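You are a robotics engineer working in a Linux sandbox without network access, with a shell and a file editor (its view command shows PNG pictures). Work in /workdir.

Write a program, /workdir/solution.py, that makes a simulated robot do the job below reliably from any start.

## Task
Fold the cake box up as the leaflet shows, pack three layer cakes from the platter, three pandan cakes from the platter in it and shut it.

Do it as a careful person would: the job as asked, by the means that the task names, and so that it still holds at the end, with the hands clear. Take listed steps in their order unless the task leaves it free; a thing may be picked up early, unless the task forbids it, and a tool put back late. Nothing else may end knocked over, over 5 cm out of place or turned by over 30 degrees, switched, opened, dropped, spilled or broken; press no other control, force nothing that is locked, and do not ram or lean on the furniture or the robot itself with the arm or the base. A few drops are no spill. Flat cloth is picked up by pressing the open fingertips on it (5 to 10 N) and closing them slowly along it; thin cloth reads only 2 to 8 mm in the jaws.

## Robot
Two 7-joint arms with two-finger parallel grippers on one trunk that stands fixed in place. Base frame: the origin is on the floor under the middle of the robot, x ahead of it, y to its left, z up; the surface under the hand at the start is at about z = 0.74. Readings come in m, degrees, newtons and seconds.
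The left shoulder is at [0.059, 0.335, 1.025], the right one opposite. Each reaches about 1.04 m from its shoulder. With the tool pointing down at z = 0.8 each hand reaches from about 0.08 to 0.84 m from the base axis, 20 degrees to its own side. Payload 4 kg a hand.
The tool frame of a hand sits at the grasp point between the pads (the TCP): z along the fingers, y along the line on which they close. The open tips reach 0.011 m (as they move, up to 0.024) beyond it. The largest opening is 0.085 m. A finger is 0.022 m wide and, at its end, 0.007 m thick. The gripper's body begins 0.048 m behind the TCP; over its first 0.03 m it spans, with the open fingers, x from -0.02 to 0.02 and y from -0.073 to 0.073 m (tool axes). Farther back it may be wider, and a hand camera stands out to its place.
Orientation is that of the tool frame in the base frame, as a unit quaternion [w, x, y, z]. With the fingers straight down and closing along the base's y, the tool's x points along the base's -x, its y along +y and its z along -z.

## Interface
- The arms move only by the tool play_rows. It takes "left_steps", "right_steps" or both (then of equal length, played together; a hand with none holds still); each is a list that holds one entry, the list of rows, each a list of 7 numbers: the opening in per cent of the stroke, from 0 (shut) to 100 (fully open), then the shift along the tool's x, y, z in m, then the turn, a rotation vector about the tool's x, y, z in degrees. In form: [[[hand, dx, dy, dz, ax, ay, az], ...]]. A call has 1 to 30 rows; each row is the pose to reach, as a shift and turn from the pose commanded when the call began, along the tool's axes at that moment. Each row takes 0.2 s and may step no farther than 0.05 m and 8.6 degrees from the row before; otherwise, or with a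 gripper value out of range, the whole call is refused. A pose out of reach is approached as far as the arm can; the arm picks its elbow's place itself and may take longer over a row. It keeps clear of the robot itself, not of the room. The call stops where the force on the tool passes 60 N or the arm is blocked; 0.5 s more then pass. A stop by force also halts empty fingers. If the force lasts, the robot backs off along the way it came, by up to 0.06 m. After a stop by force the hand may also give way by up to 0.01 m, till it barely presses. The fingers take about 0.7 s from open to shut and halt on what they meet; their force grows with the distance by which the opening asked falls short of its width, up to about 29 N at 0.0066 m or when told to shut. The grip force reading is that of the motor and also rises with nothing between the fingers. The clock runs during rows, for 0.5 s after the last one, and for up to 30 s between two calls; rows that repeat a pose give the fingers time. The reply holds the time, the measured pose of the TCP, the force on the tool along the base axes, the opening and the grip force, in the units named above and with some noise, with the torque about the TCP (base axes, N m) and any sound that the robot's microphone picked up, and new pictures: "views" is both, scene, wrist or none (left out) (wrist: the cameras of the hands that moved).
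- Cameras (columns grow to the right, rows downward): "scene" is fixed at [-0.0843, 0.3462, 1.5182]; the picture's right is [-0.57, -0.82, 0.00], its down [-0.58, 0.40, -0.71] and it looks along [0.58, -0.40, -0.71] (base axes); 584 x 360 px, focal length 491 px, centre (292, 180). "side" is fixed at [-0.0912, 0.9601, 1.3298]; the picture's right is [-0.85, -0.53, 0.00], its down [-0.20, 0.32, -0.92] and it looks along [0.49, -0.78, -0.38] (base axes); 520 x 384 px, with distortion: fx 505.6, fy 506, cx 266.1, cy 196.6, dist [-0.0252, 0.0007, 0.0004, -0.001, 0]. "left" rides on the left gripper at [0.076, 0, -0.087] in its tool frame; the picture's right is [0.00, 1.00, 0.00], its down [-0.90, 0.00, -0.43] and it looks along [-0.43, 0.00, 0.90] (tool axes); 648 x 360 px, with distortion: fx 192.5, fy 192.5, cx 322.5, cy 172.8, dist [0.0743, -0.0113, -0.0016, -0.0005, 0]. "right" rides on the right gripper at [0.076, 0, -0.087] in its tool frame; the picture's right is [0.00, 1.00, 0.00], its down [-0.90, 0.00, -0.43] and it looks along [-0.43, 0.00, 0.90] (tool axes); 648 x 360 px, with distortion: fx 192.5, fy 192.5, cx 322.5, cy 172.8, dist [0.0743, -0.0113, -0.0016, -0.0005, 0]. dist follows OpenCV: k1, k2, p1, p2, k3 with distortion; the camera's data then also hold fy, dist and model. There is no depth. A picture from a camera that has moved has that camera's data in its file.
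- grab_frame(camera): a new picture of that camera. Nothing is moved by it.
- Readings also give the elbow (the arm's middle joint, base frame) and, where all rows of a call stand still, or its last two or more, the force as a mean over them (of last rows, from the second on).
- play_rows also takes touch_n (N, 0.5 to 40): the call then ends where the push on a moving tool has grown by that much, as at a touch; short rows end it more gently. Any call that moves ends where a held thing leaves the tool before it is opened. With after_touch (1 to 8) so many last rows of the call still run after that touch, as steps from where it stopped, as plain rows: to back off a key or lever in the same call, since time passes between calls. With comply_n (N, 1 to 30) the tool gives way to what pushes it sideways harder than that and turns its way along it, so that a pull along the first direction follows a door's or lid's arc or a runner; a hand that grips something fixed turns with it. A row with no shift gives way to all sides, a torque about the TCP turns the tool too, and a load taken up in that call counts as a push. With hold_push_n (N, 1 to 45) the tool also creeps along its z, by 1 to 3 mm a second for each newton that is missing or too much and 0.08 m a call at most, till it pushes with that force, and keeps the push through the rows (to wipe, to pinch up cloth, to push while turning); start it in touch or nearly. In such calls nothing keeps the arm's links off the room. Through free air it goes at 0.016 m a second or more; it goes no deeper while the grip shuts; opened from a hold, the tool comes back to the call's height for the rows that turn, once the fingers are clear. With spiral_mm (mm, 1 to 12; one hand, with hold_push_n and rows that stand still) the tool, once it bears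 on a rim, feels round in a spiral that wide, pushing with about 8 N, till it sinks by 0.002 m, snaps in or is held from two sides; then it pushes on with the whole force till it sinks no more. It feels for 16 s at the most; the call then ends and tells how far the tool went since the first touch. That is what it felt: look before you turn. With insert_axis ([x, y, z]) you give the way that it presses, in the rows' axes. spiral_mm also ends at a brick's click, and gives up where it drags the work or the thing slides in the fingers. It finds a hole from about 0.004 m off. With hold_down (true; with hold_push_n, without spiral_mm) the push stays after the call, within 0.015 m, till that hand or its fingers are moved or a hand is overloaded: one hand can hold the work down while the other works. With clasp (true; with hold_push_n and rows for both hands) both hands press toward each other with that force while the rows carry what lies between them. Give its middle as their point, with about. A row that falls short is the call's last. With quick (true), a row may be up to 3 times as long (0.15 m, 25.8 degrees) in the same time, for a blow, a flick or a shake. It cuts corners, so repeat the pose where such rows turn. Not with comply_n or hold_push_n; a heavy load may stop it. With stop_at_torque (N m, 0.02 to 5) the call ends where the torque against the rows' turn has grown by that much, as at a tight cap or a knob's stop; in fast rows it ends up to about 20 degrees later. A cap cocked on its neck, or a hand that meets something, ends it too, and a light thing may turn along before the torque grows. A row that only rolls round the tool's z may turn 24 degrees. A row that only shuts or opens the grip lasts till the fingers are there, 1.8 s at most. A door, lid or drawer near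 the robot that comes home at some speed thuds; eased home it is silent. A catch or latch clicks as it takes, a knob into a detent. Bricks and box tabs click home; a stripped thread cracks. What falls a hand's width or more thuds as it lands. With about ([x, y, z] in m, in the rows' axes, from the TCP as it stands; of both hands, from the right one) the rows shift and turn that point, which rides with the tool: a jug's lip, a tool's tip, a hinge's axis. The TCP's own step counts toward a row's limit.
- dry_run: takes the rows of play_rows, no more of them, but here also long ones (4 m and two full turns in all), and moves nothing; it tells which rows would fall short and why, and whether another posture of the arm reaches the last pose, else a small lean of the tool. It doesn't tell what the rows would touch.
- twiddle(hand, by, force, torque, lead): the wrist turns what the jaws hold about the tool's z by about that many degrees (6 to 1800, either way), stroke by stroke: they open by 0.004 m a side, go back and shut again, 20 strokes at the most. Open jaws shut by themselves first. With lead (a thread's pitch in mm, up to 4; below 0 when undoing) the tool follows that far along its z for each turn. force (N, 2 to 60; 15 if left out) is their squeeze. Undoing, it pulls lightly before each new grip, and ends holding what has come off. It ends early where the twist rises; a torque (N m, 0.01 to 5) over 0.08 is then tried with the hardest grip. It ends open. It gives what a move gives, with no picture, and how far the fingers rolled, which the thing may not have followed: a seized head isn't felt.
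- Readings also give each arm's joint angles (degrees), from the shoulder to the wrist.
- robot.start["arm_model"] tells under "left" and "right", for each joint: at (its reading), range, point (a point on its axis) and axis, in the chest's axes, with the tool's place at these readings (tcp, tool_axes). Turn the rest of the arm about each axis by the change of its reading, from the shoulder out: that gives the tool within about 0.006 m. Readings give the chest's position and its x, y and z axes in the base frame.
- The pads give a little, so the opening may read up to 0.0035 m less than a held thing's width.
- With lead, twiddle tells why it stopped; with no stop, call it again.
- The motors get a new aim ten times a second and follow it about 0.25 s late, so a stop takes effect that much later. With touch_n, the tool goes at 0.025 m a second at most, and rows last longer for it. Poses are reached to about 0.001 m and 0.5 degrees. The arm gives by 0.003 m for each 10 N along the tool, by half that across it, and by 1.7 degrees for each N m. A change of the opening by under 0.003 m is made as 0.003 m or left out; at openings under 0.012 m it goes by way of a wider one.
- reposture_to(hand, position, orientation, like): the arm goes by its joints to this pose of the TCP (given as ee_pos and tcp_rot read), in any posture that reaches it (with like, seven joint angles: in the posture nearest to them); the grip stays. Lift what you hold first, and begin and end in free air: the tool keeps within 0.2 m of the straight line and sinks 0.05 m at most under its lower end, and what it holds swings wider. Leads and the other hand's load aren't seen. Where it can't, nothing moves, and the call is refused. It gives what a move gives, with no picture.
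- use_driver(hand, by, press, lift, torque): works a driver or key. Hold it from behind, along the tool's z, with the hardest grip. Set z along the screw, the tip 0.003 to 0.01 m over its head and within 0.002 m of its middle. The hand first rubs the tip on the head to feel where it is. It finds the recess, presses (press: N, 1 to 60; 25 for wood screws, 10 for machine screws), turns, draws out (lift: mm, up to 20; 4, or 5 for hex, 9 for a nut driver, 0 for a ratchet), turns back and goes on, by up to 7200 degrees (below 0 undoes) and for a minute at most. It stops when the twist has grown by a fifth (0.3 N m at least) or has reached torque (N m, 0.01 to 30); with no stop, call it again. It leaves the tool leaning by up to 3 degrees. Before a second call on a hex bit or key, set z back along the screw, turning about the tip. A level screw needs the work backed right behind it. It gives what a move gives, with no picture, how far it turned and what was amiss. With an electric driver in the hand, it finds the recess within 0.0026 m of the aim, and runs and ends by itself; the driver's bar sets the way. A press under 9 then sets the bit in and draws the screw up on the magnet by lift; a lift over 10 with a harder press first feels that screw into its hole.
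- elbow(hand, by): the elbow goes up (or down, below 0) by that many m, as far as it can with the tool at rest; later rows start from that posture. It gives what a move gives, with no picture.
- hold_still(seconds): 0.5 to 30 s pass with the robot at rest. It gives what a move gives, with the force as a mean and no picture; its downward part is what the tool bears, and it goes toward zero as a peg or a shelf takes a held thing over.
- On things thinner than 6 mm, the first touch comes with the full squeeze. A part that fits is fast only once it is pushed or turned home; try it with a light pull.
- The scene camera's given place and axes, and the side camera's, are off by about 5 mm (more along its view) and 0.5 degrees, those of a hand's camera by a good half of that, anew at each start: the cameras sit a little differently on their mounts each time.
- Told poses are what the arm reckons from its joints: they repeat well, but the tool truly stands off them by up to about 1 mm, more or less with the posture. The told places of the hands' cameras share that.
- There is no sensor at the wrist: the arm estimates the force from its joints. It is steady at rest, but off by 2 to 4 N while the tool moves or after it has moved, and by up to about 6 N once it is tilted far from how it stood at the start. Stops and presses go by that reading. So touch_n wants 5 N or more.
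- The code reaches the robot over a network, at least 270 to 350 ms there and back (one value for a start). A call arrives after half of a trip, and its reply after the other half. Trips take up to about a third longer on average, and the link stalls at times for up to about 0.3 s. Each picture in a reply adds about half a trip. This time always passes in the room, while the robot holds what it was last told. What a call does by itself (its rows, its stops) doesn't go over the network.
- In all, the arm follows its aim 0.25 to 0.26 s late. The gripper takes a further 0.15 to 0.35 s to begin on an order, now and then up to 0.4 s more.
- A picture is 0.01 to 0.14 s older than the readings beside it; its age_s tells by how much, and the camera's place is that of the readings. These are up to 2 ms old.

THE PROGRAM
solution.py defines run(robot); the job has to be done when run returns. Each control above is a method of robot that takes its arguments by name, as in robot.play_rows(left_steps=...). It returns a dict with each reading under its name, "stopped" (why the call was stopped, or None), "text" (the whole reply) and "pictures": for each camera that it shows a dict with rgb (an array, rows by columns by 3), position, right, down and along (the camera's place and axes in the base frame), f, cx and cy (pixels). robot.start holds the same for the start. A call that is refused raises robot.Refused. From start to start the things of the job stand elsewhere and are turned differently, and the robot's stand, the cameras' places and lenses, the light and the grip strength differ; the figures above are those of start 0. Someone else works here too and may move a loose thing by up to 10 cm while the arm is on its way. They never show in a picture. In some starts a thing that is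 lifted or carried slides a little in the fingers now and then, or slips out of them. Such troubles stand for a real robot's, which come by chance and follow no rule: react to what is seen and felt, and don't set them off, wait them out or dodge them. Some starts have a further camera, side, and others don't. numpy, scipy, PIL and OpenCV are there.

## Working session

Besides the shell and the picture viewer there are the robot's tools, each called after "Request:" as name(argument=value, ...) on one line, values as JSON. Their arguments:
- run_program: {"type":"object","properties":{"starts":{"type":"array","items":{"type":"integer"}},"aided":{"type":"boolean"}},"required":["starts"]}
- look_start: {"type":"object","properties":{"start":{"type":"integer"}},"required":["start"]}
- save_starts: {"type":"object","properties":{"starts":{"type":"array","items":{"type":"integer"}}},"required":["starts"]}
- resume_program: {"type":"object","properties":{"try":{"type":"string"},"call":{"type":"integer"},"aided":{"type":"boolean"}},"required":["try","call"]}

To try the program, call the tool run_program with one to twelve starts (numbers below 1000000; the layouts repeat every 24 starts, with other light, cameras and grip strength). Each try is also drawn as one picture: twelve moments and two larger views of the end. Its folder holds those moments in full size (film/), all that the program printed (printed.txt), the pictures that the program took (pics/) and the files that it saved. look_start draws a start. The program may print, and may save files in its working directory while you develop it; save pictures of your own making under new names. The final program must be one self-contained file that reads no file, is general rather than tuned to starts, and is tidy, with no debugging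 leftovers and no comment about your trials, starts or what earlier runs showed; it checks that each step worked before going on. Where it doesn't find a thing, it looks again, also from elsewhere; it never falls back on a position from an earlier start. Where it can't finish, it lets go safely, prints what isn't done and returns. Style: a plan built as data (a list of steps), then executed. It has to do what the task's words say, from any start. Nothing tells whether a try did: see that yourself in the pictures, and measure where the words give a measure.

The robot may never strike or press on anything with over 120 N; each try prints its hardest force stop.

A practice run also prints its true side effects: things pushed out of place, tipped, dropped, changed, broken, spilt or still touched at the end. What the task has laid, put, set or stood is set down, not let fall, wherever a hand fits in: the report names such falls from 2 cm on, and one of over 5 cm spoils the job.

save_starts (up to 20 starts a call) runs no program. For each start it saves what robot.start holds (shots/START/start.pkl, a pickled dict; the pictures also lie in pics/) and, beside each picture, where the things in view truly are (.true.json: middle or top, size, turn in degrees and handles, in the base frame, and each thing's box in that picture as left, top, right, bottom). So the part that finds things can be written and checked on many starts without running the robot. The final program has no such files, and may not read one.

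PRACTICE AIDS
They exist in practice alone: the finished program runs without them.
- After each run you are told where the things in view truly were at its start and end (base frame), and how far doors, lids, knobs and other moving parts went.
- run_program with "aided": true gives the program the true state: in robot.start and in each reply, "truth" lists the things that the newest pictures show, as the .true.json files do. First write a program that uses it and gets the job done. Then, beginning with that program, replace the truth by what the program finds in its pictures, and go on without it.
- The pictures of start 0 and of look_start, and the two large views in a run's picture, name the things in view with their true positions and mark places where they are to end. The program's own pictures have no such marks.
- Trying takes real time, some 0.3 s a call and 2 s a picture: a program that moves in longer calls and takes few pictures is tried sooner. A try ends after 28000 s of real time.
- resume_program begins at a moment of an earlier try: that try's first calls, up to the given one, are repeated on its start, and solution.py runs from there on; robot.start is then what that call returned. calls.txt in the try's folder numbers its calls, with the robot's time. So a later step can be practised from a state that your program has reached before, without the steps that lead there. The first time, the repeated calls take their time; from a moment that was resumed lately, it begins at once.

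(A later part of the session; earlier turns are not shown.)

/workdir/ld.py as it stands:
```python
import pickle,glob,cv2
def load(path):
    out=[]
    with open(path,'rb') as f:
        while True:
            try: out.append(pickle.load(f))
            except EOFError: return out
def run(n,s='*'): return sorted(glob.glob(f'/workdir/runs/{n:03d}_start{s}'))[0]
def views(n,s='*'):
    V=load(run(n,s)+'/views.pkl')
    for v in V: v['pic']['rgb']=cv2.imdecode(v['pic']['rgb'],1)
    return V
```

```bash
cd /workdir; cat src/d_plan.py; ls runs | tail -20
```

```text
# ---------------------------------------------------------------- the job

PLATTER_SIZE = (150, 240)


class Job:
    """What is known of the things on the table, and the moves that all steps share."""

    def __init__(self, robot):
        self.arms = Arms(robot)
        self.eyes = Eyes(robot)
        self.box = None
        self.angles = {}
        self.platter = None
        self.cakes = []
        self.filled = []

    def survey(self):
        """Find the blank and the platter, and calibrate the hands' cameras on the blank."""
        arms, eyes = self.arms, self.eyes

        def lookouts(y):
            return {'right': Frame(0.45, y - 0.2, 180).pose((0, 0, 300)), 'left': Frame(0.45, y + 0.17, 180).pose((0, 0, 300))}
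        for hand, pose in lookouts(0).items():
            arms.unwind(hand, pose)
        for y in (0, -0.1, 0.15):
            arms.travel(**lookouts(y))
            views = eyes.views()
            if eyes.find_blank(views, Frame(0.46, y - 0.15, 180)):
                break
        else:
            raise Trouble('the blank is not in sight')
        self.box = eyes.box()
        arms.travel(left=within_reach('left', self.box.pose((-25, -150, 235), cam=(-1, 0))),
                    right=within_reach('right', self.box.pose((0, 200, 235), cam=(0, -1))))
        views += eyes.views()
        self.park()
        views += eyes.views()
        eyes.calibrate(views)
        self.box, self.angles = eyes.box(), eyes.angles()
        self.find_platter([view for view in views if view.hand == 'left'])

    def find_platter(self, views):
        """The platter lies under the six cakes, lengthwise along their rows."""
        for view in chain(views, self.views_of_cakes()):
            seen, self.cakes = sorted(self.cakes + self.eyes.cake_finder(view).cakes(), key=lambda c: -c.fit), []
            for cake in seen:
                if sum(c.kind == cake.kind for c in self.cakes) < 3 and all(c.at.off(cake.at)[0] > 25 for c in self.cakes):
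                    self.cakes.append(cake)
            places = np.array([c.at.origin[:2] for c in self.cakes])
            if len(places) == len(SEATS) and view not in views[:-1] and np.abs(places - places.mean(0)).max() < 0.14:
                x, y = np.linalg.svd(places - places.mean(0))[2][0]
                self.platter = Frame(*places.mean(0), np.degrees(np.arctan2(y, x)) - 90)
                return
        raise Trouble('not all of the cakes are in sight')

    def views_of_cakes(self):
        """Look down on the cakes from one side after another."""
        known = [self.platter] if self.platter else [c.at for c in self.cakes] or [Frame(0.5, 0.15, 0)]
        over = Frame(*np.median([(at.x, at.y) for at in known], 0), 180)
        for z in (200, 130):
            for cam in ((1, 0), (0, 1), (-1, 0)):
                self.arms.travel(left=within_reach('left', over.pose((0, 0, z), cam=cam)))
                yield self.eyes.view('left')

    def clear_y(self, x, half_width):
        """The least y of the platter within a strip of the table."""
        rim = contour(self.platter, *PLATTER_SIZE)
        return rim[np.abs(rim[:, 0] - x) < half_width, 1].min(initial=np.inf)

    def flat_place(self):
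        x, y = FLAT_PLACE
        return Frame(x, min(y, self.clear_y(x, 0.05) - 0.228, self.clear_y(x, 0.16) - 0.2), 180)

    def tray_place(self, x):
        return Frame(x, min(0.0, self.clear_y(x, 0.11) - 0.093), 180)

    def let_go(self):
        """Open the jaws that hold card."""
        for hand, aim in self.arms.aim.items():
            width = self.arms.measured(hand).width
            if width > 2.5 and self.arms.grip(hand) > 8:
                self.arms.go(**{hand: aim._replace(width=min(width + 25, STROKE))})

    def lift_hands(self, z=130):
        self.arms.go(**{h: raised(aim, max(0, z - (aim.p[2] - TABLE) * 1000)) for h, aim in self.arms.aim.items()})

    def park(self, aside=0, z=235):
        """Lift both hands off the work and take them to where they see the whole box."""
        arms = self.arms
        self.lift_hands()
        arms.travel(left=within_reach('left', self.box.pose((25 + aside, -150, z), cam=(1, 0))),
                    right=within_reach('right', self.box.pose((-25 - aside, 185, z), cam=(-1, 0))))
        arms.tidy_elbows()
        arms.settle(*filter(arms.astray, HANDS))

    def look(self, panels=()):
        """Find the box, the folds of these panels and the cakes, from further places if need be."""
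        for aside, z, reach in ((0, 235, 112), (50, 290, 176), (-70, 290, 176)):
            self.park(aside, z)
            views = self.eyes.views()
            if self.eyes.find_box(views, self.box, panels, reach):
                self.box, self.angles = self.eyes.box(), self.eyes.angles()
                self.note_cakes(views[0])
                return
        raise Trouble('the box is not in sight')

    def approach(self, poses):
        """Take the hands to poses(box) and return the box once it is seen to lie there still."""
        goals = poses(self.box)
        self.arms.travel(**goals)
        self.check_box(goals)
        return self.box

    def check_box(self, hands):
        if self.eyes.box_has_moved(self.eyes.views(hands), self.box):
            raise Trouble('the box has been moved')

    def pinch(self, pose):
        """Shut the left hand on the finished front wall."""
        self.arms.go(feel=True, left=pose)
        self.arms.go(left=[pose._replace(width=0)] * 4)
        if not 7 < self.arms.measured('left').width < 12.5:
            self.arms.go(left=[pose] * 4)
            raise Trouble('the front wall is not between the jaws')

    def near_box(self, cake, margin):
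        return (np.abs(self.box.local(cake.at.origin)[:2]) < np.add((90, 76), margin)).all()

    def on_platter(self, cake):
        return (np.abs(self.platter.local(cake.at.origin)[:2]) < np.divide(PLATTER_SIZE, 2)).all()

    def sits_at(self, seat, cake):
        return cake.kind == seat.kind and np.hypot(*(self.box.local(cake.at.origin)[:2] - (seat.x, seat.y))) < 12

    def packed(self, cake):
        return any(self.sits_at(seat, cake) for seat in self.filled)

    def taken(self, seat):
        return seat in self.filled and any(self.sits_at(seat, cake) for cake in self.cakes)

    def note_cakes(self, view):
        """Give the cakes that a view shows; those that are packed or hidden in it are remembered too."""
        finder = self.eyes.cake_finder(view)
        seen = [c for c in finder.cakes() if c.fit > SURE_CAKE_FIT or self.on_platter(c) or self.near_box(c, 0)]
        self.cakes = seen + [old for old in self.cakes if (self.packed(old) or not finder.shows(old))
                             and all(old.at.off(c.at)[0] > 25 for c in seen)]
        return seen

    def loose(self, cakes, kind):
        return [c for c in cakes if c.kind == kind and not self.packed(c)]

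    def loose_cake(self, kind):
        """The next cake to pack: one that lies astray in the box, else the nearest that the fingers have room at."""
        views = self.views_of_cakes()
        while not self.loose(self.cakes, kind):
            view = next(views, None)
            if view is None:
                raise Trouble(f'no {kind} cake is in sight')
            self.note_cakes(view)
        return min(self.loose(self.cakes, kind), key=lambda c: (
            not self.near_box(c, 0), -min(20, grip_place(c, self.obstacles(c))[1]), c.at.off(self.box)[0]))

    def cake_near(self, cake):
        """The same cake in a new picture, or the next one of its kind."""
        self.cakes.remove(cake)
        loose = self.loose(self.note_cakes(self.eyes.view('left')), cake.kind)
        if not loose:
            raise Trouble(f'the {cake.kind} cake is gone')
        return min(loose, key=lambda c: c.at.off(cake.at)[0])

    def view_above(self, place, z):
        """A view from straight above a place, with the fingertips at z."""
        self.lift_hands(100)
        self.arms.travel(left=within_reach('left', Frame(place.x, place.y, 180).pose((-76, 0, z), width=STROKE)))
        return self.eyes.view('left')

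    def lost_cake(self, kind):
        """The cake of a kind that is not accounted for, in whatever posture it lies."""
        wall = Frame(*self.box.point((0, -73, 0))[:2], 0)
        for over in (wall, self.platter, self.box):
            wide = self.view_above(Frame(over.x - 0.06, over.y, 0), 200)
            for blot in self.eyes.cake_finder(wide).blots(kind, over, self.cakes)[:3]:
                cake = self.eyes.cake_finder(self.view_above(blot, 75)).stray(kind, blot, self.cakes)
                if cake.fit > LEAST_STRAY_FIT:
                    from_wall = kind == 'layer' and cake.at.local(wall.origin)[0] > 0
                    return cake._replace(at=Frame(cake.at.x, cake.at.y, cake.at.yaw + 180 * from_wall))
        raise Trouble(f'the fallen {kind} cake is not in sight')

    def free_place(self):
        """The place on the platter with the most room, also for a hand that leans over to the left."""
        def room(x, y):
            return min((Frame(x, y, 0).off(c.at)[0] for c in self.cakes), default=0)
        x, y, _ = max(self.platter.point(grid((-35, 35), (-70, 0, 70), [0])),
                      key=lambda p: 9 * min(room(*p[:2]), 55) + room(p[0], p[1] + 0.09))
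        return Frame(x, y, -90)

    def obstacles(self, cake):
        """Points on the outlines of the tray and of all other cakes."""
        return np.vstack([contour(self.box, 180, 140), contour(self.box, 186, 156)]
                         + [contour(c.at, *c.size[:2], c.kind == 'pandan') for c in self.cakes if c is not cake])

    def holds(self, kind, place):
        """Whether a cake is felt or seen between the left jaws, at carrying height over a place."""
        return self.arms.grip('left') > 0.45 or self.eyes.cake_finder(self.eyes.view('left'), CARRYING_HEIGHT - 9).held(kind, place)


# ---------------------------------------------------------------- the plan

def lies_at(place, slack, job):
    distance, angle = job.box.off(place(job))
    return distance < 9 * slack and angle < 3 * slack


def stands(panel, least, job):
    return job.angles[panel] >= least


def front_locked(job):
    return job.angles['front wall'] > 82 and job.angles['inner wall'] > (145 if job.arms.clicks >= 2 else 170)


def lid_down(least, job):
    return job.angles['back wall'] > 80 and job.angles['back wall'] + job.angles['lid'] > least


# A step is worked at till done(job) holds. Before each attempt the step that it needs is seen to,
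# and after each attempt the folds of its panels are measured.
Step = namedtuple('Step', 'name act done panels tries needs', defaults=((), 3, None))


def blank_step(slack):
    return Step('lay the blank ready', slide_blank, partial(lies_at, Job.flat_place, slack), tries=5)


def tray_step(x, slack):
    return Step('move the tray', partial(slide_tray, x), partial(lies_at, lambda job: job.tray_place(x), slack))


def raise_step(edge):
    return Step(f'raise the {edge.panel}', partial(raise_edge, edge), partial(stands, edge.panel, 15), (edge.panel,), 4)


def fold_step(edge, least):
    children = [panel.name for panel in PANELS if panel.parent == edge.panel]
    return Step(f'fold the {edge.panel}', partial(fold_edge, edge), partial(stands, edge.panel, least), (edge.panel, *children))


def ear_step(side, end):
    panel = f"{'right' if side > 0 else 'left'} {'back' if end > 0 else 'front'} ear"
    return Step(f'fold the {panel} in', partial(fold_ear, side, end), partial(stands, panel, 78), (panel,))


def cake_step(number, seat):
    return Step(f'pack {seat.kind} cake {number}', partial(pack_cake, seat), partial(Job.taken, seat=seat), tries=5)


def stage(placing, *steps):
    """Steps for which the box is first put in a place, and put back if it strays far from it."""
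    return [placing(slack=1)] + [step._replace(needs=placing(slack=4)) for step in steps]


TUCK_STEP = Step('swing the lid over and tuck its flap in', tuck_lid, partial(lid_down, 165), ('lid',))
PLAN = [
    *stage(blank_step,
           raise_step(RIGHT_SIDE), fold_step(RIGHT_SIDE, 75),
           raise_step(LEFT_SIDE), fold_step(LEFT_SIDE, 75),
           ear_step(1, 1), ear_step(-1, 1), ear_step(1, -1), ear_step(-1, -1),
           raise_step(INNER_WALL),
           Step('roll the wall top', roll_front, partial(stands, 'inner wall', 75), ('inner wall',)),
           raise_step(FRONT_WALL),
           Step('lock the front wall', lock_front, front_locked, ('rolled wall', 'right side', 'left side'))),
    *stage(partial(tray_step, NEAR_WING_X),
           raise_step(RIGHT_WING), fold_step(RIGHT_WING, 82)),
    *stage(partial(tray_step, LID_WORK_X),
           raise_step(LEFT_WING), fold_step(LEFT_WING, 82),
           raise_step(FLAP), fold_step(FLAP, 52),
           Step('lift the lid', lift_lid, partial(stands, 'back wall', 27), ('back wall',)),
           *[cake_step(n % 3 + 1, seat) for n, seat in enumerate(SEATS)],
           TUCK_STEP),
    Step('press the lid home', press_lid, partial(lid_down, 177), ('lid',), needs=TUCK_STEP),
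]


def carry_out(step, job):
    """Work at a step until it is seen to be done."""
    for attempt in range(step.tries):
        if step.done(job):
            return True
        if step.needs and not carry_out(step.needs, job):
            return False
        try:
            step.act(job, attempt)
        except Trouble as trouble:
            print(f'{step.name}: {trouble}')
            job.let_go()
        job.look(step.panels)
    return step.done(job)


def run(robot):
    job, left = Job(robot), list(PLAN)
    try:
        job.survey()
        while left and carry_out(left[0], job):
            left.pop(0)
    except Trouble as trouble:
        print(trouble)
        with suppress(Trouble):
            job.let_go()
            job.lift_hands()
    if left:
        print('Not done:', '; '.join(step.name for step in left))
068_start38
068_start41
068_start42
069_start6
070_start6
071_start6
072_start6
073_start6
074_start0
074_start10
074_start13
074_start16
074_start19
074_start2
074_start21
074_start22
074_start3
074_start4
074_start7
074_start9
```

```bash
cd /workdir; cat src/b_cakes.py src/z_dev.py
```

```text
# ---------------------------------------------------------------- the cakes as the cameras see them

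CAKE_SIZE = {'layer': (42, 30, 22), 'pandan': (40, 40, 21)}
PLATTER_FLOOR = 4
LEAST_CAKE_FIT, SURE_CAKE_FIT, LEAST_STRAY_FIT = 0.3, 0.62, 0.5

# A cake may be spun about its own axis and tilted, top first, toward the x of its place; size is the room it then takes.
Cake = namedtuple('Cake', 'kind at fit size spin tilt', defaults=(0, 0))
POSTURES = {'layer': [(CAKE_SIZE['layer'], 0, 0), ((22, 42, 30), 90, 90), ((22, 30, 42), 0, 90)],
            'pandan': [(CAKE_SIZE['pandan'], 0, 0), ((26, 40, 38), 0, 73), (CAKE_SIZE['pandan'], 0, 180)]}


def grid(*axes):
    return np.stack(np.meshgrid(*axes, indexing='ij'), -1).reshape(-1, len(axes))


def ring(radius, count):
    angles = np.arange(count) * 360 / count
    return radius * np.stack([cos(angles), sin(angles)], 1)


def contour(at, length, width, rounded=False):
    """Points round a thing on the table."""
    points = ring(1, 120)
    if not rounded:
        points /= np.abs(points).max(1, keepdims=True)
    return at.point(np.c_[points * (length / 2, width / 2), np.zeros(len(points))])


def sketch(cake, spots, sights):
    """Where a cake shows its strong colour along lines of sight through spots, which are given from its middle."""
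    sides = ring(1, 4 if cake.kind == 'layer' else 12)
    planes = [(0, 0, s, CAKE_SIZE[cake.kind][2] / 2) for s in (1, -1)]
    if cake.kind == 'layer':
        planes += [(*side, 0, np.abs(side) @ CAKE_SIZE['layer'][:2] / 2) for side in sides]
    else:
        planes += [(*side, slope, radius) for side in sides for slope, radius in ((0, 19.7), (-0.3, 18))]
    planes = np.array(planes).T
    R = cake.at.R @ turn((0, 1, 0), cake.tilt) @ turn((0, 0, 1), cake.spin)
    rate = sights @ R @ planes[:3] + 1e-9
    reach = (planes[3] - spots @ R @ planes[:3]) / rate
    enter, leave = np.where(rate < 0, reach, -np.inf).max(1), np.where(rate > 0, reach, np.inf).min(1)
    x, y, z = ((spots + enter[:, None] * sights) @ R).T
    coloured = (z + 11.01) // (22.02 / 7) % 2 == 0 if cake.kind == 'layer' else (z < 4.5) | (np.hypot(x, y) < 5.5)
    return coloured & (enter < leave)


class CakeFinder:
    """Finds cakes that stand foot mm above the table; a place is an x, y (mm) and a yaw."""

    def __init__(self, view, mount, foot=PLATTER_FLOOR):
        self.view, self.mount, self.foot = view, mount, foot
        red, green, blue = np.log(cv2.GaussianBlur(view.rgb, (0, 0), 0.8)).transpose(2, 0, 1)
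        self.colours = np.dstack([red - green, red, green - blue, view.open]).astype('f4')
        self.usual = np.median(self.colours[view.open > 0], axis=0)

    def colour(self, xy, height):
        """Redness, brightness, yellowness and whether the view is open, at a height above the cakes' feet."""
        z = np.broadcast_to(TABLE * 1000 + self.foot + height, xy.shape[:-1])
        pixels = self.view.project(np.float32(np.concatenate([xy, z[..., None]], -1)), self.mount)
        return np.moveaxis(self.view.sample(self.colours, pixels), -1, 0)

    def layer(self, places):
        """How well a red block with a bright top fits each of the places."""
        length, width, height = CAKE_SIZE['layer']
        sides = [(s * length / 2 + 1j * y, s) for s in (1, -1) for y in (-10, -3, 3, 10)] \
            + [(x + 1j * s * width / 2, 1j * s) for s in (1, -1) for x in (-16, -8, 0, 8, 16)]
        rim, out = (np.outer(np.exp(1j * np.radians(places[:, 2])), a)[..., None].view(float) for a in np.array(sides).T)
        rim = rim + places[:, None, :2]
        side = ((self.view.eye[:2] - rim) * out).sum(-1) / (self.view.eye[2] - TABLE * 1000 - self.foot) * height
        inner, outer = (self.colour(rim + k * out, np.where(side > 0, 0, height)) for k in (-2, 2))
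        top, beside = (self.colour(rim + k * out, height) for k in (-2, 2))
        outline = np.tanh((inner[0] - outer[0]) / 0.3) * inner[3] * outer[3]
        brink = np.clip(side / 8, 0, 0.5) * np.tanh((top[1] - beside[1]) / 0.4) * top[3] * beside[3]
        dark = np.clip((top[1].max(1, keepdims=True) - top[1] - 0.3) / 0.3, 0, 1) * top[3]
        return (outline + brink - dark).mean(1)

    def pandan(self, places):
        """How well a green leaf on a plain, bright disc fits each of the places."""
        height = CAKE_SIZE['pandan'][2]
        leaf = self.colour(places[:, None, :2] + np.vstack([ring(1.5, 6), ring(4, 8), ring(6.5, 8)]), height)
        disc = self.colour(places[:, None, :2] + np.vstack([ring(12.5, 12), ring(16, 14)]), height)
        (least_red, least_light), (most_red, most_light) = np.percentile(disc[:2], (12, 88), axis=2)
        plain = np.clip(2 - (most_light - least_light) / 0.25, 0, 1) * np.clip(2 - (most_red - least_red) / 0.08, 0, 1)
        bright = np.clip(2 + (least_light - self.usual[1]) / 0.2, 0, 1) * np.clip(2 + (least_red - self.usual[0]) / 0.1, 0, 1)
        return 5 * (disc[0].mean(1) - leaf[0].mean(1)) * plain * bright

    def find(self, kind, middle=(480, 50), reach=330):
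        """The cakes of a kind within reach (mm) of middle (x, y), the best fits first."""
        score, steps = getattr(self, kind), np.arange(-reach, reach + 1, 3.0)
        xy = middle + grid(steps, steps).reshape(len(steps), -1, 2)
        redness, _, _, seen = self.colour(xy, CAKE_SIZE[kind][2])
        redness = (redness - self.usual[0]) * (seen > 0.9)
        xy = xy[cv2.blur(np.minimum(redness, 0.3), (13, 13)) > 0.07 if kind == 'layer' else redness < -0.08]
        yaws = np.arange(0, 180, 12) if kind == 'layer' else [0]
        places = np.c_[np.repeat(xy, len(yaws), 0), np.tile(yaws, len(xy))]
        scores = np.concatenate([score(places[k:k + 5000]) for k in range(0, len(places), 5000)] + [[]])
        near, found = np.arange(-3, 3.1, 0.75), []
        while len(scores) and scores.max() > LEAST_CAKE_FIT and len(found) < 18:
            best = places[scores.argmax()] + grid(near, near, near * 2.5 if kind == 'layer' else [0])
            fine = score(best)
            place = np.average(best, 0, np.exp((fine - fine.max()) / 0.01))
            found.append(Cake(kind, Frame(*place[:2] / 1000, place[2]), fine.max(), CAKE_SIZE[kind]))
            apart = (places[:, :2] - place[:2]) @ turn((0, 0, 1), place[2])[:2, :2]
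            scores[(np.abs(apart) < (36, 29)).all(1)] = 0
        return found

    def cakes(self):
        return [cake for kind in CAKE_SIZE for cake in self.find(kind)]

    def tint(self, kind, middle, reach, height, known):
        """A map round middle, a mm to a pixel, of a kind's strong colour, without the cakes that are known."""
        steps = np.arange(-reach, reach + 1.0)
        points = middle.origin + grid(steps, steps, [0]).reshape(len(steps), -1, 3) / 1000
        redness, _, yellowness, _ = self.colour(points[..., :2] * 1000, height)
        greenness = yellowness - redness - (self.usual[2] - self.usual[0])
        tint = np.clip((greenness * (-1 if kind == 'layer' else 1) - 0.25) / 0.5, 0, 1)
        for cake in known:
            tint *= (np.abs(cake.at.local(points)[..., :2]) > np.divide(cake.size[:2], 2) + 4).any(-1)
        return np.float32(tint)

    def blots(self, kind, middle, known, reach=170):
        """The places round middle that show a kind's colour and no known cake, the nearest first."""
        blots = cv2.morphologyEx(np.uint8(self.tint(kind, middle, reach, 20, known) > 0.3), cv2.MORPH_CLOSE, np.ones((7, 7)))
        _, _, sizes, centres = cv2.connectedComponentsWithStats(cv2.morphologyEx(blots, cv2.MORPH_OPEN, np.ones((5, 5))))
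        shifts = centres[1:][sizes[1:, cv2.CC_STAT_AREA] > (250 if kind == 'layer' else 30), ::-1] - reach
        return [Frame(*middle.origin[:2] + shift / 1000, 0) for shift in sorted(shifts, key=np.linalg.norm)]

    def stray(self, kind, near, known):
        """The cake near a place, in the posture that suits the picture best."""
        steps, cakes = np.arange(-32, 33.0), []
        spots = grid(steps, steps, [0])
        for size, spin, tilt in POSTURES[kind]:
            seen = self.tint(kind, near, 56, size[2] / 2, known)
            sights = near.point((0, 0, self.foot + size[2] / 2)) * 1000 + spots - self.view.eye
            for yaw in range(0, 360 if kind == 'pandan' else 180, 4 if kind == 'layer' or tilt % 180 else 360):
                cake = Cake(kind, Frame(0, 0, yaw), 0, size, spin, tilt)
                expected = cv2.GaussianBlur(np.float32(sketch(cake, spots, sights)).reshape(len(steps), -1), (0, 0), 1)
                _, fit, _, (y, x) = cv2.minMaxLoc(cv2.matchTemplate(seen, expected, cv2.TM_CCOEFF_NORMED))
                cakes.append(cake._replace(at=Frame(near.x + (x - 24) / 1000, near.y + (y - 24) / 1000, yaw), fit=fit))
        return max(cakes, key=lambda cake: cake.fit)

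    def shows(self, cake):
        """Whether the view of a cake's place is open."""
        return self.colour(cake.at.origin[:2] * 1000 + ring(26, 16), np.tile((0, 22), 8))[3].min() > 0.5

    def held(self, kind, at):
        """Whether a cake fills the gap between the jaws: red from pad to pad, or a leaf amid a pale disc."""
        near, far, half = (-18, 30, 12) if kind == 'layer' else (-14, 14, 8)
        spots = grid(np.linspace(near, far, 17), np.linspace(-half, half, 11), [0])
        redness = self.colour(at.point(spots)[:, :2] * 1000, CAKE_SIZE[kind][2])[0] - self.usual[0]
        if kind == 'layer':
            return redness.reshape(17, 11).max(0).min() > 0.22
        leaf = spots[redness < min(np.median(redness), 0) - 0.15]
        return len(leaf) > 4 and abs(leaf[:, 0].mean()) < 8 and np.percentile(redness, 90) < 0.22

# ======== development only
import sys,pickle,os
SHORT={'front wall':'FW','wall top':'TOP','inner wall':'IW','right side':'RS','left side':'LS','right front ear':'RFE','left front ear':'LFE','right back ear':'RBE','left back ear':'LBE','back wall':'BW','lid':'LID','right wing':'RW','left wing':'LW','flap':'FL'}
_N={'right lid wing':'right wing','left lid wing':'left wing','lid flap':'flap'}
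class Spy:
    def __init__(s,robot):
        s.r=robot; s.start=robot.start; s.Refused=getattr(robot,'Refused',Exception); s.n=0; s.A={}; s.job=None; s.f=open('log.txt','w'); s.T={}; s.pics=[]; s.step=''; s.P={}; s.states=[]
        if 'arm_model' not in s.start: s.start=dict(s.start,arm_model=MODEL0)
    def say(s,*a): print(*a,file=s.f,flush=True)
    def __getattr__(s,name):
        def call(**k):
            r=getattr(s.r,name)(**k); s.n+=1
            fr=sys._getframe(1)
            while fr.f_back and (isinstance(fr.f_locals.get('self'),(Arms,Eyes)) or fr.f_code.co_name[0]=='<' or fr.f_code.co_name=='go'): fr=fr.f_back
            A={}
            for t in r.get('truth') or []:
                if 'now' in t: A[SHORT[_N.get(t['name'][9:],t['name'][9:])]]=t['now']
                if t['name']=='cake box': s.T['box']=t
            for i,t in enumerate(t for t in r.get('truth') or [] if 'now' not in t and 'inside' not in t['name'] and t['name']!='cake box'):
                old=s.P.setdefault(t['name'],[]); c=np.array(t['centre'])
                if old and len(old)>=(3 if t['name'].endswith(' cake') else 1) and min(np.linalg.norm(c-o) for o in old)>0.006:
                    if 'lid' not in s.step.replace('lift the lid','') and not(t['name'].endswith(' cake') and fr.f_code.co_name in('pack_cake','holds','check_box','set_down','put_back','close_on','draw_clear') and np.linalg.norm(c-r.get('left_ee_pos',c))<0.04): s.say(s.n,'MOVED',t['name'],c,'tilt',t['tilt'])
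                if not old or min(np.linalg.norm(c-o) for o in old)>0.006: old.append(c)
            ch=' '.join(f'{n}={v:.0f}' for n,v in A.items() if abs(v-s.A.get(n,0))>1.2); s.A.update({n:v for n,v in A.items() if abs(v-s.A.get(n,0))>1.2}); s.T.update(A)
            B=s.job.box if s.job and s.job.box else Frame(0,0,0); b=s.T.get('box'); o=''
            if b and name!='grab_frame': o='(%.0f %.0f %.0f %.0f t%d)'%(*B.local(b['centre']),wrap(b['yaw']-B.yaw),b['tilt'])
            F=' '.join(h[0]+','.join('%.0f'%v for v in np.array(r[h+'_wrist_force'])@B.R) for h in HANDS if h+'_wrist_force' in r and np.linalg.norm(r[h+'_wrist_force'])>4.5)
            for t in (r.get('truth') or [])*(name!='grab_frame'):
                if t['name'].endswith(' cake') and fr.f_code.co_name in('pack_cake','close_on','set_down','put_back','draw_clear') and np.hypot(*(np.array(t['centre'])-r['left_ee_pos'])[:2])<0.025: F+=' cake%s t%d'%(np.round((np.array(t['centre'])-r['left_ee_pos'])*1000),t['tilt'])
            if name!='grab_frame' and fr.f_code.co_name in('pack_cake','close_on','set_down','put_back','draw_clear'): F+=' w%.1f g%.1f'%(r['left_width']*1000,r['left_gripper_force'])
            snd=[l for l in r['text'].split('\n') if 'heard' in l or 'short' in l]
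            if name!='grab_frame':
                pickle.dump((s.n,{k:v for k,v in r.items() if k!='pictures'}),open('log.pkl','ab'))
                if fr.f_code.co_name not in('park','lift_hands') or ch or F or snd or r['stopped'] or name!='play_rows': s.say(s.n,f'{fr.f_code.co_name}:{fr.f_lineno}'+('' if name=='play_rows' else ' '+name),ch,o,F,*snd,r['stopped'] or '')
            else:
                cam=k['camera']; p=dict(r['pictures'][cam]); p['rgb']=cv2.imencode('.png',p['rgb'])[1]
                pickle.dump(dict(n=s.n,cam=cam,pic=p,step=getattr(s,'step',''),who=fr.f_code.co_name,truth=r.get('truth'),all=dict(s.T),state=s.job.eyes.state.copy(),box=s.job.box and (s.job.box.x,s.job.box.y,s.job.box.yaw),aim=dict((h,tuple(a)) for h,a in s.job.arms.aim.items())),open('views.pkl','ab'))
                if ch: s.say(s.n,'  ',ch)
            return r
        return call
def PRE(job): pass
_run=run; _carry=carry_out; _Job=Job; SPY=None
class Job(_Job):
    def __init__(s,robot): _Job.__init__(s,robot); SPY.job=s
    def survey(s):
        if FROM:
            s.eyes.state=np.array(STATE); s.box,s.angles=s.eyes.box(),s.eyes.angles(); s.platter=Frame(*PLATTER); PRE(s); return s.look()
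        _Job.survey(s); SPY.say('survey',np.round(s.eyes.state,2).tolist(),(s.platter.x,s.platter.y,s.platter.yaw),[(c.kind[0],round(c.fit,2)) for c in s.cakes])
    def look(s,panels=()):
        old=s.box; _Job.look(s,panels); T=SPY.T; o=''
        if 'box' in T:
            e=[*s.box.local(T['box']['centre'])[:2],wrap(T['box']['yaw']-s.box.yaw)]
            if max(map(abs,e[:2]))>3.2 or abs(e[2])>1.3: o+=' ERR %.1f %.1f %.1f'%tuple(e)
            for n in (k for p in panels for k in ways_to_stand(p)):
                t=T.get(SHORT[n],0)+(n=='inner wall')*T.get('TOP',0)
                if n not in('wall top','back wall') and abs(t-s.angles[n])>9: o+=' ERR %s %.0f true %.0f'%(n,s.angles[n],t)
        SPY.say(SPY.n,'look q%.2f'%QUAL[-1],'shift %.0f %.1f'%old.off(s.box),o,' '.join('%s%.0f,%.0f:%.2f'%(c.kind[0],*s.box.local(c.at.origin)[:2],c.fit) for c in s.cakes) if 'pack' in SPY.step else '')
        SPY.states.append((SPY.n,s.eyes.state.copy())); pickle.dump(SPY.states,open('states.pkl','wb'))
    def cake_near(s,cake):
        c=_Job.cake_near(s,cake); SPY.say(SPY.n,'cake moved by %.1f'%c.at.off(cake.at)[0],'fit %.2f'%c.fit,'room %.0f'%grip_place(c,s.obstacles(c))[1]); return c
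    def lost_cake(s,kind):
        c=_Job.lost_cake(s,kind); T=[t for t in s.arms.reply.get('truth') or [] if t['name']==kind+' cake']
        t=T and min(T,key=lambda t:np.linalg.norm(t['centre']-c.at.origin))
        SPY.say(SPY.n,'LOST',kind,c.size,c.tilt,'yaw',c.at.yaw,'fit %.2f'%c.fit,'at',np.round(s.box.local(c.at.origin)[:2]),'room %.0f'%grip_place(c,s.obstacles(c))[1],t and ('err',np.round((c.at.origin-t['centre'])*1000),'tilt',t['tilt'])); return c
DROP=0; _go=Arms.go; DROPPED=[]
def go(s,step=45,spin=8,feel=False,**ways):
    fr=sys._getframe(1)
    if DROP and fr.f_code.co_name=='pack_cake' and step==35 and fr.f_locals['seat'] not in DROPPED:
        DROPPED.append(fr.f_locals['seat']); rng=np.random.default_rng([DROP,len(DROPPED),int(SPY.job.platter.x*1e4)])
        rows=[r['left'] for r in s.path({'left':[ways['left']]},35,8)]; y=np.array([SPY.job.box.local(r.p)[1] for r in rows])
        k=max(0,int(np.abs(y-rng.uniform(-135,-50)).argmin())-1); SPY.say('DROP at y %.0f'%y[k])
        return _go(s,36,8.3,left=[r._replace(width=r.width+8*(i>=k)) for i,r in enumerate(rows)])
    return _go(s,step,spin,feel,**ways)
Arms.go=go
QUAL=[]; _quality=quality
def quality(views,state): QUAL.append(_quality(views,state)); return QUAL[-1]
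def carry_out(step,job):
    if step not in PLAN and step.done(job): return True
    SPY.step=step.name; SPY.say('##',step.name)
    def act(job,attempt,f=step.act): SPY.say(SPY.n,'TRY',attempt); return f(job,attempt)
    ok=_carry(step._replace(act=act),job); SPY.say('   ->',ok,'%.3f %.3f %.1f'%(job.box.x,job.box.y,job.box.yaw%360),' '.join(f'{SHORT[n]}={v:.0f}' for n,v in job.angles.items() if abs(v)>2),'elb',np.round(job.arms.reply['right_elbow'],2)); return ok
def run(robot):
    global SPY,PLAN
    SPY=Spy(robot); names=[s.name for s in PLAN]
    PLAN=PLAN[names.index(FROM) if FROM else 0:names.index(UPTO)+1 if UPTO else None]
    try: _run(SPY)
    except Trouble as e: print('TROUBLE',e)
MODEL0={'left': {'at': [-5.81, 19.54, -24.33, 84.35, 8.13, 77.94, 160.97], 'range': [[-175.0, 175.0], [-126.0, 126.0], [-175.0, 175.0], [2.0, 145.0], [-175.0, 175.0], [-117.0, 117.0], [-175.0, 175.0]], 'point': [[0.06, 0.33, -0.1284], [0.0595, 0.3353, 0.0], [0.1288, 0.3488, 0.1983], [0.197, 0.3499, 0.3974], [0.3878, 0.2776, 0.3544], [0.4856, 0.2437, 0.3321], [0.4853, 0.2437, 0.1646]], 'axis': [[0.0, 0.0, -1.0], [-0.1012, 0.9949, 0.0], [0.3328, 0.0339, 0.9424], [0.2941, 0.9458, -0.1378], [0.9244, -0.3181, -0.2106], [0.3255, 0.9455, 0.0004], [-0.0014, 0.001, -1.0]], 'slides': [False, False, False, False, False, False, False], 'tcp': [0.4851, 0.2438, 0.0226], 'tool_axes': [[-1.0, -0.0006, 0.0014], [-0.0006, 1.0, 0.001], [-0.0014, 0.001, -1.0]]}, 'right': {'at': [-1.26, 19.53, -39.86, 81.61, 12.49, 83.22, 141.71], 'range': [[-175.0, 175.0], [-126.0, 126.0], [-175.0, 175.0], [2.0, 145.0], [-175.0, 175.0], [-117.0, 117.0], [-175.0, 175.0]], 'point': [[0.06, -0.33, -0.1284], [0.0599, -0.3354, 0.0], [0.1301, -0.3433, 0.1983], [0.1966, -0.3399, 0.3979], [0.3551, -0.2063, 0.375], [0.4374, -0.1408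, 0.3627], [0.4376, -0.1405, 0.1953]], 'axis': [[0.0, 0.0, 1.0], [0.022, 0.9998, 0.0], [-0.3342, 0.0074, -0.9425], [-0.587, 0.7807, 0.2143], [-0.7783, -0.6171, 0.1163], [-0.6213, 0.7836, -0.0005], [-0.0017, -0.0006, 1.0]], 'slides': [False, False, False, False, False, False, False], 'tcp': [0.4378, -0.1404, 0.0532], 'tool_axes': [[-1.0, -0.0021, -0.0017], [-0.0021, 1.0, 0.0006], [0.0017, 0.0006, -1.0]]}}
```

```bash
cd /workdir; cat src/a_base.py
```

```text
"""Fold the cake box, pack three layer cakes and three pandan cakes into it and shut it.

Poses on the box are given in its own frame, in mm: the origin lies on the table under the middle of
the floor, x points to the right side wall, y to the lid and z up.
"""
import re
from collections import namedtuple
from contextlib import suppress
from functools import partial
from itertools import chain

import cv2
import numpy as np
from scipy.spatial.transform import Rotation

HANDS = ('left', 'right')
TABLE = 0.74
STROKE = 85.0


class Trouble(Exception):
    """A step could not be carried through."""


# ---------------------------------------------------------------- geometry

def cos(degrees):
    return np.cos(np.radians(degrees))


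def sin(degrees):
    return np.sin(np.radians(degrees))


def wrap(degrees, period=360):
    return (degrees + period / 2) % period - period / 2


def unit(v):
    v = np.asarray(v, float)
    return v / np.linalg.norm(v)


def turn(axis, degrees):
    return Rotation.from_rotvec(unit(axis) * degrees, degrees=True).as_matrix()


def tool_axes(lean, cam):
    """Tool pointing down, its body leaning by (x, y) degrees and its camera on the side cam."""
    z = -unit([*np.tan(np.radians(lean)), 1])
    x = np.array([*cam, 0.0])
    x = unit(x - z * (x @ z))
    return np.stack([x, np.cross(z, x), z], 1)


def tip_reach(width):
    """How far the fingertips reach beyond the TCP (m) at this opening (mm)."""
    return np.sqrt(0.05715 ** 2 - (width / 2000 - 0.0049) ** 2) - 0.0326 + 0.0006 * width / STROKE


Pose = namedtuple('Pose', 'p R width push', defaults=(None,))


class Frame:
    """A place and heading on the table."""

    def __init__(self, x, y, yaw):
        self.x, self.y, self.yaw = x, y, yaw
        self.origin = np.array([x, y, TABLE])
        self.R = turn((0, 0, 1), yaw)

    def point(self, mm):
        return self.origin + np.asarray(mm, float) @ self.R.T / 1000

    def local(self, point):
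        return (np.asarray(point) - self.origin) @ self.R * 1000

    def off(self, other):
        """Distance (mm) and turn (degrees) to another frame."""
        return np.linalg.norm(self.origin - other.origin) * 1000, abs(wrap(self.yaw - other.yaw))

    def pose(self, point, lean=(0, 0), cam=(1, 0), width=0, spot=(0, 0), push=None):
        """Pose that puts the spot (tool x, y) of the fingertips on point and pushes there (N)."""
        R = self.R @ tool_axes(lean, cam)
        p = self.point(point) - R @ [spot[0] / 1000, spot[1] / 1000, tip_reach(width)]
        return Pose(p, R, width, None if push is None else self.R @ np.asarray(push, float))

    def poke(self, point, toward, lean, cam, push=None):
        """Pose that puts the corner of the shut fingers that is foremost along toward on point."""
        corners = np.array([(a * u, b * v, w) for u, v, w in ((11, 7, 0), (8, 13.5, -5.5))
                            for a in (1, -1) for b in (1, -1)]) @ tool_axes(lean, cam).T
        reach = corners @ np.asarray(toward, float)
        corner = corners[reach > reach.max() - 0.3].mean(0)
        return self.pose(np.asarray(point) - corner, lean, cam, push=push)


def raised(pose, mm):
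    return Pose(pose.p + [0, 0, mm / 1000], pose.R, pose.width)


# ---------------------------------------------------------------- arms

JOINT_STIFFNESS = np.array([940.0] * 4 + [350.0] * 3)
GREATEST_OFFSET, GREATEST_HOLD_OFFSET = 0.028, 0.034
TWIST_MIDDLE = {'left': -50, 'right': 60}
EASY_POSTURE = {'left': [0, 22, -28, 84, 10, 78, 150], 'right': [-8, 22, -35, 84, 12, 80, 148]}
SHOULDER = {'left': np.array([0.059, 0.335, 1.025]), 'right': np.array([0.059, -0.335, 1.025])}


def stretch(hand, pose):
    """Distance from the shoulder to the wrist; the arm spans 0.26 to 0.72 m."""
    return np.linalg.norm(pose.p - 0.31 * pose.R[:, 2] - SHOULDER[hand])


def within_reach(hand, pose):
    """The pose, drawn toward the shoulder if the arm would be at full stretch."""
    inward = unit((SHOULDER[hand] - pose.p) * (1, 1, 0))
    while stretch(hand, pose) > 0.69:
        pose = pose._replace(p=pose.p + 0.005 * inward)
    return pose


def swing_twist(hand, R):
    """An orientation as its lean and its turn about the vertical, within the wrist's range."""
    axis = np.cross([0, 0, 1], -R[:, 2])
    size = np.linalg.norm(axis)
    swing = axis / max(size, 1e-9) * np.degrees(np.arctan2(size, -R[2, 2]))
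    x = Rotation.from_rotvec(-swing, degrees=True).apply(R[:, 0])
    twist = np.degrees(np.arctan2(x[1], x[0]))
    return np.array([swing[0], swing[1], TWIST_MIDDLE[hand] + wrap(twist - TWIST_MIDDLE[hand])])


def from_swing_twist(a):
    swing = Rotation.from_rotvec([a[0], a[1], 0], degrees=True).as_matrix()
    return swing @ turn((0, 0, 1), a[2]) @ np.diag([1.0, -1, -1])


def hand_balls(pose):
    """Balls (centres, radii) that cover a gripper, its camera and the wrist."""
    half, tip = pose.width / 2, tip_reach(pose.width) * 1000
    balls = [(0, 0, -85, 38), (0, 0, -125, 42), (0, 0, -170, 47), (0, 0, -220, 47), (0, 0, -270, 50),
             (0, 0, -310, 60), (-46, 0, -88, 24), (78, 0, -95, 27)]
    for s in (1, -1):
        balls += [(0, s * (half + 5), tip - 9, 11), (0, s * (half + 5), tip - 27, 11),
                  (0, s * (half + 18), tip - 48, 17), (0, s * (50 + half / 5), -62, 17)]
    balls = np.array(balls) / 1000
    return pose.p + balls[:, :3] @ pose.R.T, balls[:, 3]


def hand_gap(left, right):
    (a, ra), (b, rb) = hand_balls(left), hand_balls(right)
    return (np.linalg.norm(a[:, None] - b[None], axis=2) - ra[:, None] - rb[None]).min()


class Arms:
    """Moves the hands through poses in the base frame."""

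    def __init__(self, robot):
        self.robot = robot
        self.reply = robot.start
        self.model = robot.start['arm_model']
        self.aim = {h: self.measured(h) for h in HANDS}
        self.clicks = 0

    def measured(self, hand):
        w, x, y, z = self.reply[hand + '_tcp_rot']
        return Pose(np.array(self.reply[hand + '_ee_pos'], float), Rotation.from_quat([x, y, z, w]).as_matrix(),
                    min(self.reply[hand + '_width'] * 1000, STROKE))

    def tip(self, hand):
        pose = self.measured(hand)
        return pose.p + pose.R[:, 2] * tip_reach(pose.width)

    def force(self, hand):
        return np.array(self.reply[hand + '_wrist_force'], float)

    def give(self, hand, force, R):
        """Shift and turn by which the arm yields when its fingertips exert this force."""
        model = self.model[hand]
        change = np.radians(np.array(self.reply[hand + '_joint angles']) - model['at'])
        Q, t, points, axes = np.eye(3), np.zeros(3), [], []
        for axis, point, angle in zip(np.array(model['axis']), np.array(model['point']), change):
            points.append(Q @ point + t)
            axes.append(Q @ axis)
            step = Rotation.from_rotvec(axis * angle).as_matrix()
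            t, Q = t + Q @ (point - step @ point), Q @ step
        J = np.vstack([np.cross(axes, Q @ model['tcp'] + t - np.array(points)).T, np.array(axes).T])
        yielded = J @ (J.T @ np.r_[force, np.cross(R[:, 2] * 0.02, force)] / JOINT_STIFFNESS)
        yielded[:3] += R[:, 2] * (R[:, 2] @ force) * 0.0003
        return yielded

    def command(self, hand, pose):
        """The pose to ask for, so that the arm stands at pose while it exerts pose.push."""
        if pose.push is None:
            return pose
        d = self.give(hand, pose.push, pose.R)
        d *= min(1, GREATEST_OFFSET / max(np.linalg.norm(d[:3]), 1e-9))
        return Pose(pose.p + d[:3], Rotation.from_rotvec(d[3:]).as_matrix() @ pose.R, pose.width)

    def path(self, ways, step, spin):
        """Both hands' poses row by row, along their lists of waypoints."""
        at, rows = dict(self.aim), []
        for k in range(max(map(len, ways.values()))):
            to = {h: way[min(k, len(way) - 1)] for h, way in ways.items()}
            ends = {h: (swing_twist(h, at[h].R), swing_twist(h, to[h].R)) for h in to}
            count = max(max(np.linalg.norm(to[h].p - at[h].p) * 1000 / step,
                            (np.linalg.norm((b - a)[:2]) + abs(b - a)[2]) / spin) for h, (a, b) in ends.items())
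            count = max(1, int(np.ceil(count - 1e-6)))
            for s in np.arange(1, count + 1) / count:
                rows.append({**at, **{h: Pose(at[h].p + (to[h].p - at[h].p) * s, from_swing_twist(a + (b - a) * s),
                                              to[h].width) for h, (a, b) in ends.items()}})
            at.update(to)
        return rows

    def rows(self, hand, poses):
        aim = self.aim[hand]
        return [[[float(v) for v in (pose.width / STROKE * 100, *(aim.R.T @ (pose.p - aim.p)),
                                     *Rotation.from_matrix(aim.R.T @ pose.R).as_rotvec(degrees=True))]
                 for pose in poses]]

    def go(self, step=45, spin=8, feel=False, **ways):
        """Move one hand or both through waypoints, by at most step (mm) and spin (degrees) a row.

        With feel, the move is one that should meet nothing, and it ends at a touch.
        """
        ways = {h: [self.command(h, w) for w in (way if isinstance(way, list) else [way])] for h, way in ways.items()}
        rows = self.path(ways, step, spin)
        if min(hand_gap(**row) for row in rows) < min(0, hand_gap(**self.aim)) - 0.010:
            raise Trouble('the hands would touch')
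        while rows:
            count = 1
            while count < min(30, len(rows)) and all(np.trace(self.aim[h].R.T @ rows[count][h].R) > -0.7 for h in ways):
                count += 1
            steps = {h + '_steps': self.rows(h, [row[h] for row in rows[:count]]) for h in ways}
            self.reply = self.robot.play_rows(**steps, **({'touch_n': 12} if feel else {}))
            self.clicks += str(self.reply.get('heard')).count('click')
            self.aim.update(rows[count - 1])
            why = self.reply['stopped']
            if why:
                self.settle(*HANDS)
                if 'left the tool' not in why:
                    raise Trouble(why)
                row = re.search(r'row (\d+)', why)
                rest = rows[(int(row.group(1)) if row else count) - 1:]
                rows, count = self.path({h: [r[h] for r in rest] for h in HANDS}, step, spin), 0
                ways = dict.fromkeys(HANDS)
            rows = rows[count:]
        for h in ways:
            short = re.search(h + r' hand out of reach.*short by ([\d.]+) m', self.reply['text'])
            if short and float(short.group(1)) > 0.012 or \
                    np.linalg.norm(self.measured(h).p - self.aim[h].p) > GREATEST_OFFSET + 0.008:
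                self.settle(h)
                raise Trouble(f'the {h} hand fell short')

    def travel(self, **goals):
        """Go through free air, one hand after the other where they would come close otherwise."""
        routes = [{h: [goal] for h, goal in goals.items()}]
        routes += [{h: [goal if h == first else self.aim[h], goal] for h, goal in goals.items()} for first in goals]
        gaps = [min(min(hand_gap(**row) for row in self.path(route, 45, 8)), 0.02) for route in routes]
        self.go(**routes[int(np.argmax(gaps))])

    def bear(self, hand, force, rise=0, keep=False):
        """Push with force under the robot's own force control, rising by so many mm meanwhile."""
        aim = self.aim[hand]
        shift = self.give(hand, force, aim.R)[:3]
        share = min(1, GREATEST_HOLD_OFFSET / np.linalg.norm(shift))
        force, shift = force * share, shift * share
        poses = [aim] * 7 + [raised(aim, mm) for mm in np.arange(2, rise + 1, 2)]
        self.reply = self.robot.play_rows(**{hand + '_steps': self.rows(hand, poses)}, hold_down=keep,
                                          hold_push_n=float(force @ unit(shift)),
                                          insert_axis=[float(v) for v in aim.R.T @ unit(shift)])
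        self.aim[hand] = aim._replace(p=self.measured(hand).p + shift)
        if self.reply['stopped']:
            self.settle(hand)
            raise Trouble(self.reply['stopped'])

    def settle(self, *hands):
        """Take the poses in which unloaded hands stand as their aims."""
        for hand in hands:
            self.aim[hand] = self.measured(hand)._replace(width=self.aim[hand].width)

    def astray(self, hand):
        aim, pose = self.aim[hand], self.measured(hand)
        return np.linalg.norm(pose.p - aim.p) > 0.0025 or np.trace(aim.R.T @ pose.R) < 1 + 2 * cos(0.9)

    def grip(self, hand):
        return self.reply[hand + '_gripper_force']

    def unwind(self, hand, pose):
        """Go to a pose in free air, in the posture from which the arm reaches all of the work."""
        x, y, z, w = Rotation.from_matrix(pose.R).as_quat()
        try:
            self.reply = self.robot.reposture_to(hand=hand, position=[float(v) for v in pose.p],
                                                 orientation=[float(v) for v in (w, x, y, z)], like=EASY_POSTURE[hand])
        except self.robot.Refused as refusal:
            raise Trouble(str(refusal))
        self.aim[hand] = self.measured(hand)

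    def tidy_elbows(self):
        """Raise an elbow that has swung out toward the room."""
        for hand in HANDS:
            if abs(self.reply[hand + '_elbow'][1]) > 0.5 and self.reply[hand + '_elbow'][2] < 1.36:
                self.reply = self.robot.elbow(hand=hand, by=0.3)
```

```bash
cd /workdir; ls runs/074_start0 | head -20; grep -n "pack layer cake" runs/074_start0/log.txt runs/074_start2/log.txt | head; python3 - <<'E'
import pickle,glob
for s in (0,2,3,4,7,9):
    f=open(f'runs/074_start{s}/log.pkl','rb'); S={}
    while True:
        try: n,r=pickle.load(f)
        except EOFError: break
        for t in r.get('truth') or []:
            if t['name'].endswith(' cake') and t['tilt']<2: S.setdefault(t['name'],set()).add(tuple(t['size']))
    print(s,{k:sorted(v)[:6] for k,v in S.items()})
E
```

```text
calls.txt
film
film.png
log.pkl
log.txt
pics
printed.txt
solution.py
states.pkl
views.pkl
runs/074_start0/log.txt:296:## pack layer cake 1
runs/074_start0/log.txt:327:## pack layer cake 2
runs/074_start2/log.txt:296:## pack layer cake 1
runs/074_start2/log.txt:339:## pack layer cake 2
runs/074_start2/log.txt:386:## pack layer cake 3
0 {'layer cake': [(0.042, 0.03, 0.022)], 'pandan cake': [(0.04, 0.039, 0.021)]}
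2 {'layer cake': [(0.042, 0.03, 0.022)], 'pandan cake': [(0.04, 0.039, 0.021)]}
3 {'layer cake': [(0.042, 0.03, 0.022)], 'pandan cake': [(0.04, 0.039, 0.021)]}
4 {'layer cake': [(0.042, 0.03, 0.022)], 'pandan cake': [(0.04, 0.039, 0.021)]}
7 {'layer cake': [(0.042, 0.03, 0.022)], 'pandan cake': [(0.04, 0.039, 0.021)]}
9 {'layer cake': [(0.042, 0.03, 0.022)], 'pandan cake': [(0.04, 0.039, 0.021)]}
```

```bash
cd /workdir; sed -n 386,430p runs/074_start2/log.txt | cut -c1-200; cat v/show.py
```

```text
## pack layer cake 3
462 TRY 0
463 go_over:1083  (0 -0 1 -0 t0)  
464 go_over:1084  (0 -0 1 -0 t0)  
465 cake moved by 2.7 fit 0.57 room 28
466 close_on:1104  (0 -0 1 -0 t0)  cake[ -2.  -0. -52.] t0 w44.8 g0.1 
467 close_on:1105  (0 -0 1 -0 t0)  cake[ -1.  -0. -24.] t0 w44.5 g0.0 
468 close_on:1106  (0 -0 1 -0 t0)  cake[ -0.  -0. -22.] t0 w28.8 g0.1 stopped in row 5 (left hand): the held thing left the tool; the commanded pose is now the measured one
469 close_on:1106  (0 -0 1 -0 t0)  cake[ -0.  -0. -22.] t0 w28.8 g0.0 
470 pack_cake:1181  (0 -0 1 -0 t0)  cake[ -1.   0. -84.] t0 w28.8 g0.0 
473 view_above:1442  (0 -0 1 -0 t0)  
476 view_above:1442  (0 -0 1 -0 t0)  
477 LOST layer (42, 30, 22) 0 yaw 100 fit 0.98 at [ -98. -142.] room 28 ('err', array([  3.,   1., -15.]), 'tilt', 0)
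481 look q0.32 shift 0 0.0  l1,-0:0.60 l-52,-0:0.50 l-94,-141:0.43 p48,-200:0.72 p-21,-205:0.62 p-90,-210:0.48
481 TRY 1
482 go_over:1083  (1 -0 1 -0 t0)  
483 go_over:1084  (1 -0 1 -0 t0)  
484 cake moved by 2.2 fit 0.54 room 28
485 close_on:1104  (1 -0 1 -0 t0)  cake[ -1.  -0. -53.] t0 w44.8 g0.0 
486 close_on:1105  (1 -0 1 -0 t0)  cake[ -1.  -1. -24.] t0 w44.8 g0.0 
487 close_on:1106  (1 -0 1 -0 t0)  cake[ -1.  -1. -22.] t0 w28.8 g0.1 
488 pack_cake:1181  (1 -0 1 -0 t0)  cake[ -1.  -0. -83.] t0 w28.8 g0.1 
491 view_above:1442  (1 -0 1 -0 t0)  
494 view_above:1442  (1 -0 1 -0 t0)  
495 LOST layer (42, 30, 22) 0 yaw 100 fit 0.99 at [ -98. -142.] room 28 ('err', array([  3.,   1., -15.]), 'tilt', 0)
499 look q0.32 shift 0 0.0  l1,-0:0.61 l-51,-0:0.48 l-95,-141:0.42 p48,-200:0.67 p-21,-205:0.61 p-90,-210:0.51
499 TRY 2
500 go_over:1083  (0 -0 1 -0 t0)  
501 go_over:1084  (0 -0 1 -0 t0)  
502 cake moved by 2.6 fit 0.53 room 28
503 close_on:1104  (0 -0 1 -0 t0)  cake[ -2.  -1. -53.] t0 w44.5 g0.0 
504 close_on:1105  (0 -0 1 -0 t0)  cake[ -2.  -0. -24.] t0 w44.5 g0.1 
505 close_on:1106  (0 -0 1 -0 t0)  cake[ -1.  -1. -22.] t0 w28.5 g0.0 
506 pack_cake:1181  (0 -0 1 -0 t0)  cake[ -1.  -1. -83.] t0 w28.5 g0.1 
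509 view_above:1442  (0 -0 1 -0 t0)  
512 view_above:1442  (0 -0 1 -0 t0)  
513 LOST layer (42, 30, 22) 0 yaw 104 fit 0.99 at [ -99. -142.] room 28 ('err', array([  3.,   1., -15.]), 'tilt', 0)
517 look q0.32 shift 0 0.0  l1,0:0.63 l-52,-0:0.48 l-96,-141:0.39 p49,-200:0.68 p-20,-205:0.62 p-90,-210:0.45
517 TRY 3
518 go_over:1083  (1 -0 1 0 t0)  
519 go_over:1084  (1 -0 1 0 t0)  
520 cake moved by 2.0 fit 0.54 room 28
521 close_on:1104  (1 -0 1 0 t0)  cake[ -2.  -0. -52.] t0 w44.5 g0.0 
522 close_on:1105  (1 -0 1 0 t0)  cake[ -1.  -1. -24.] t0 w44.5 g0.0 
523 close_on:1106  (1 -0 1 0 t0)  cake[  0.   1. -22.] t0 w28.5 g0.0 
import sys; sys.path.insert(0,'/workdir')
from ld import *
import numpy as np
V=views(int(sys.argv[1]),sys.argv[2]); lo,hi=map(int,sys.argv[3].split('-')); who=sys.argv[4:] 
S=[v for v in V if lo<=v['n']<=hi and v['cam']=='left' and (not who or v['who'] in who)][:9]
ims=[]
for v in S:
    im=v['pic']['rgb'][...,::-1].copy(); cv2.putText(im,f"{v['n']} {v['who']}",(5,20),0,0.6,(0,255,255),2); ims.append(im)
while len(ims)%3: ims.append(0*ims[0])
cv2.imwrite('v/o.png',np.vstack([np.hstack(ims[i:i+3]) for i in range(0,len(ims),3)]))
```

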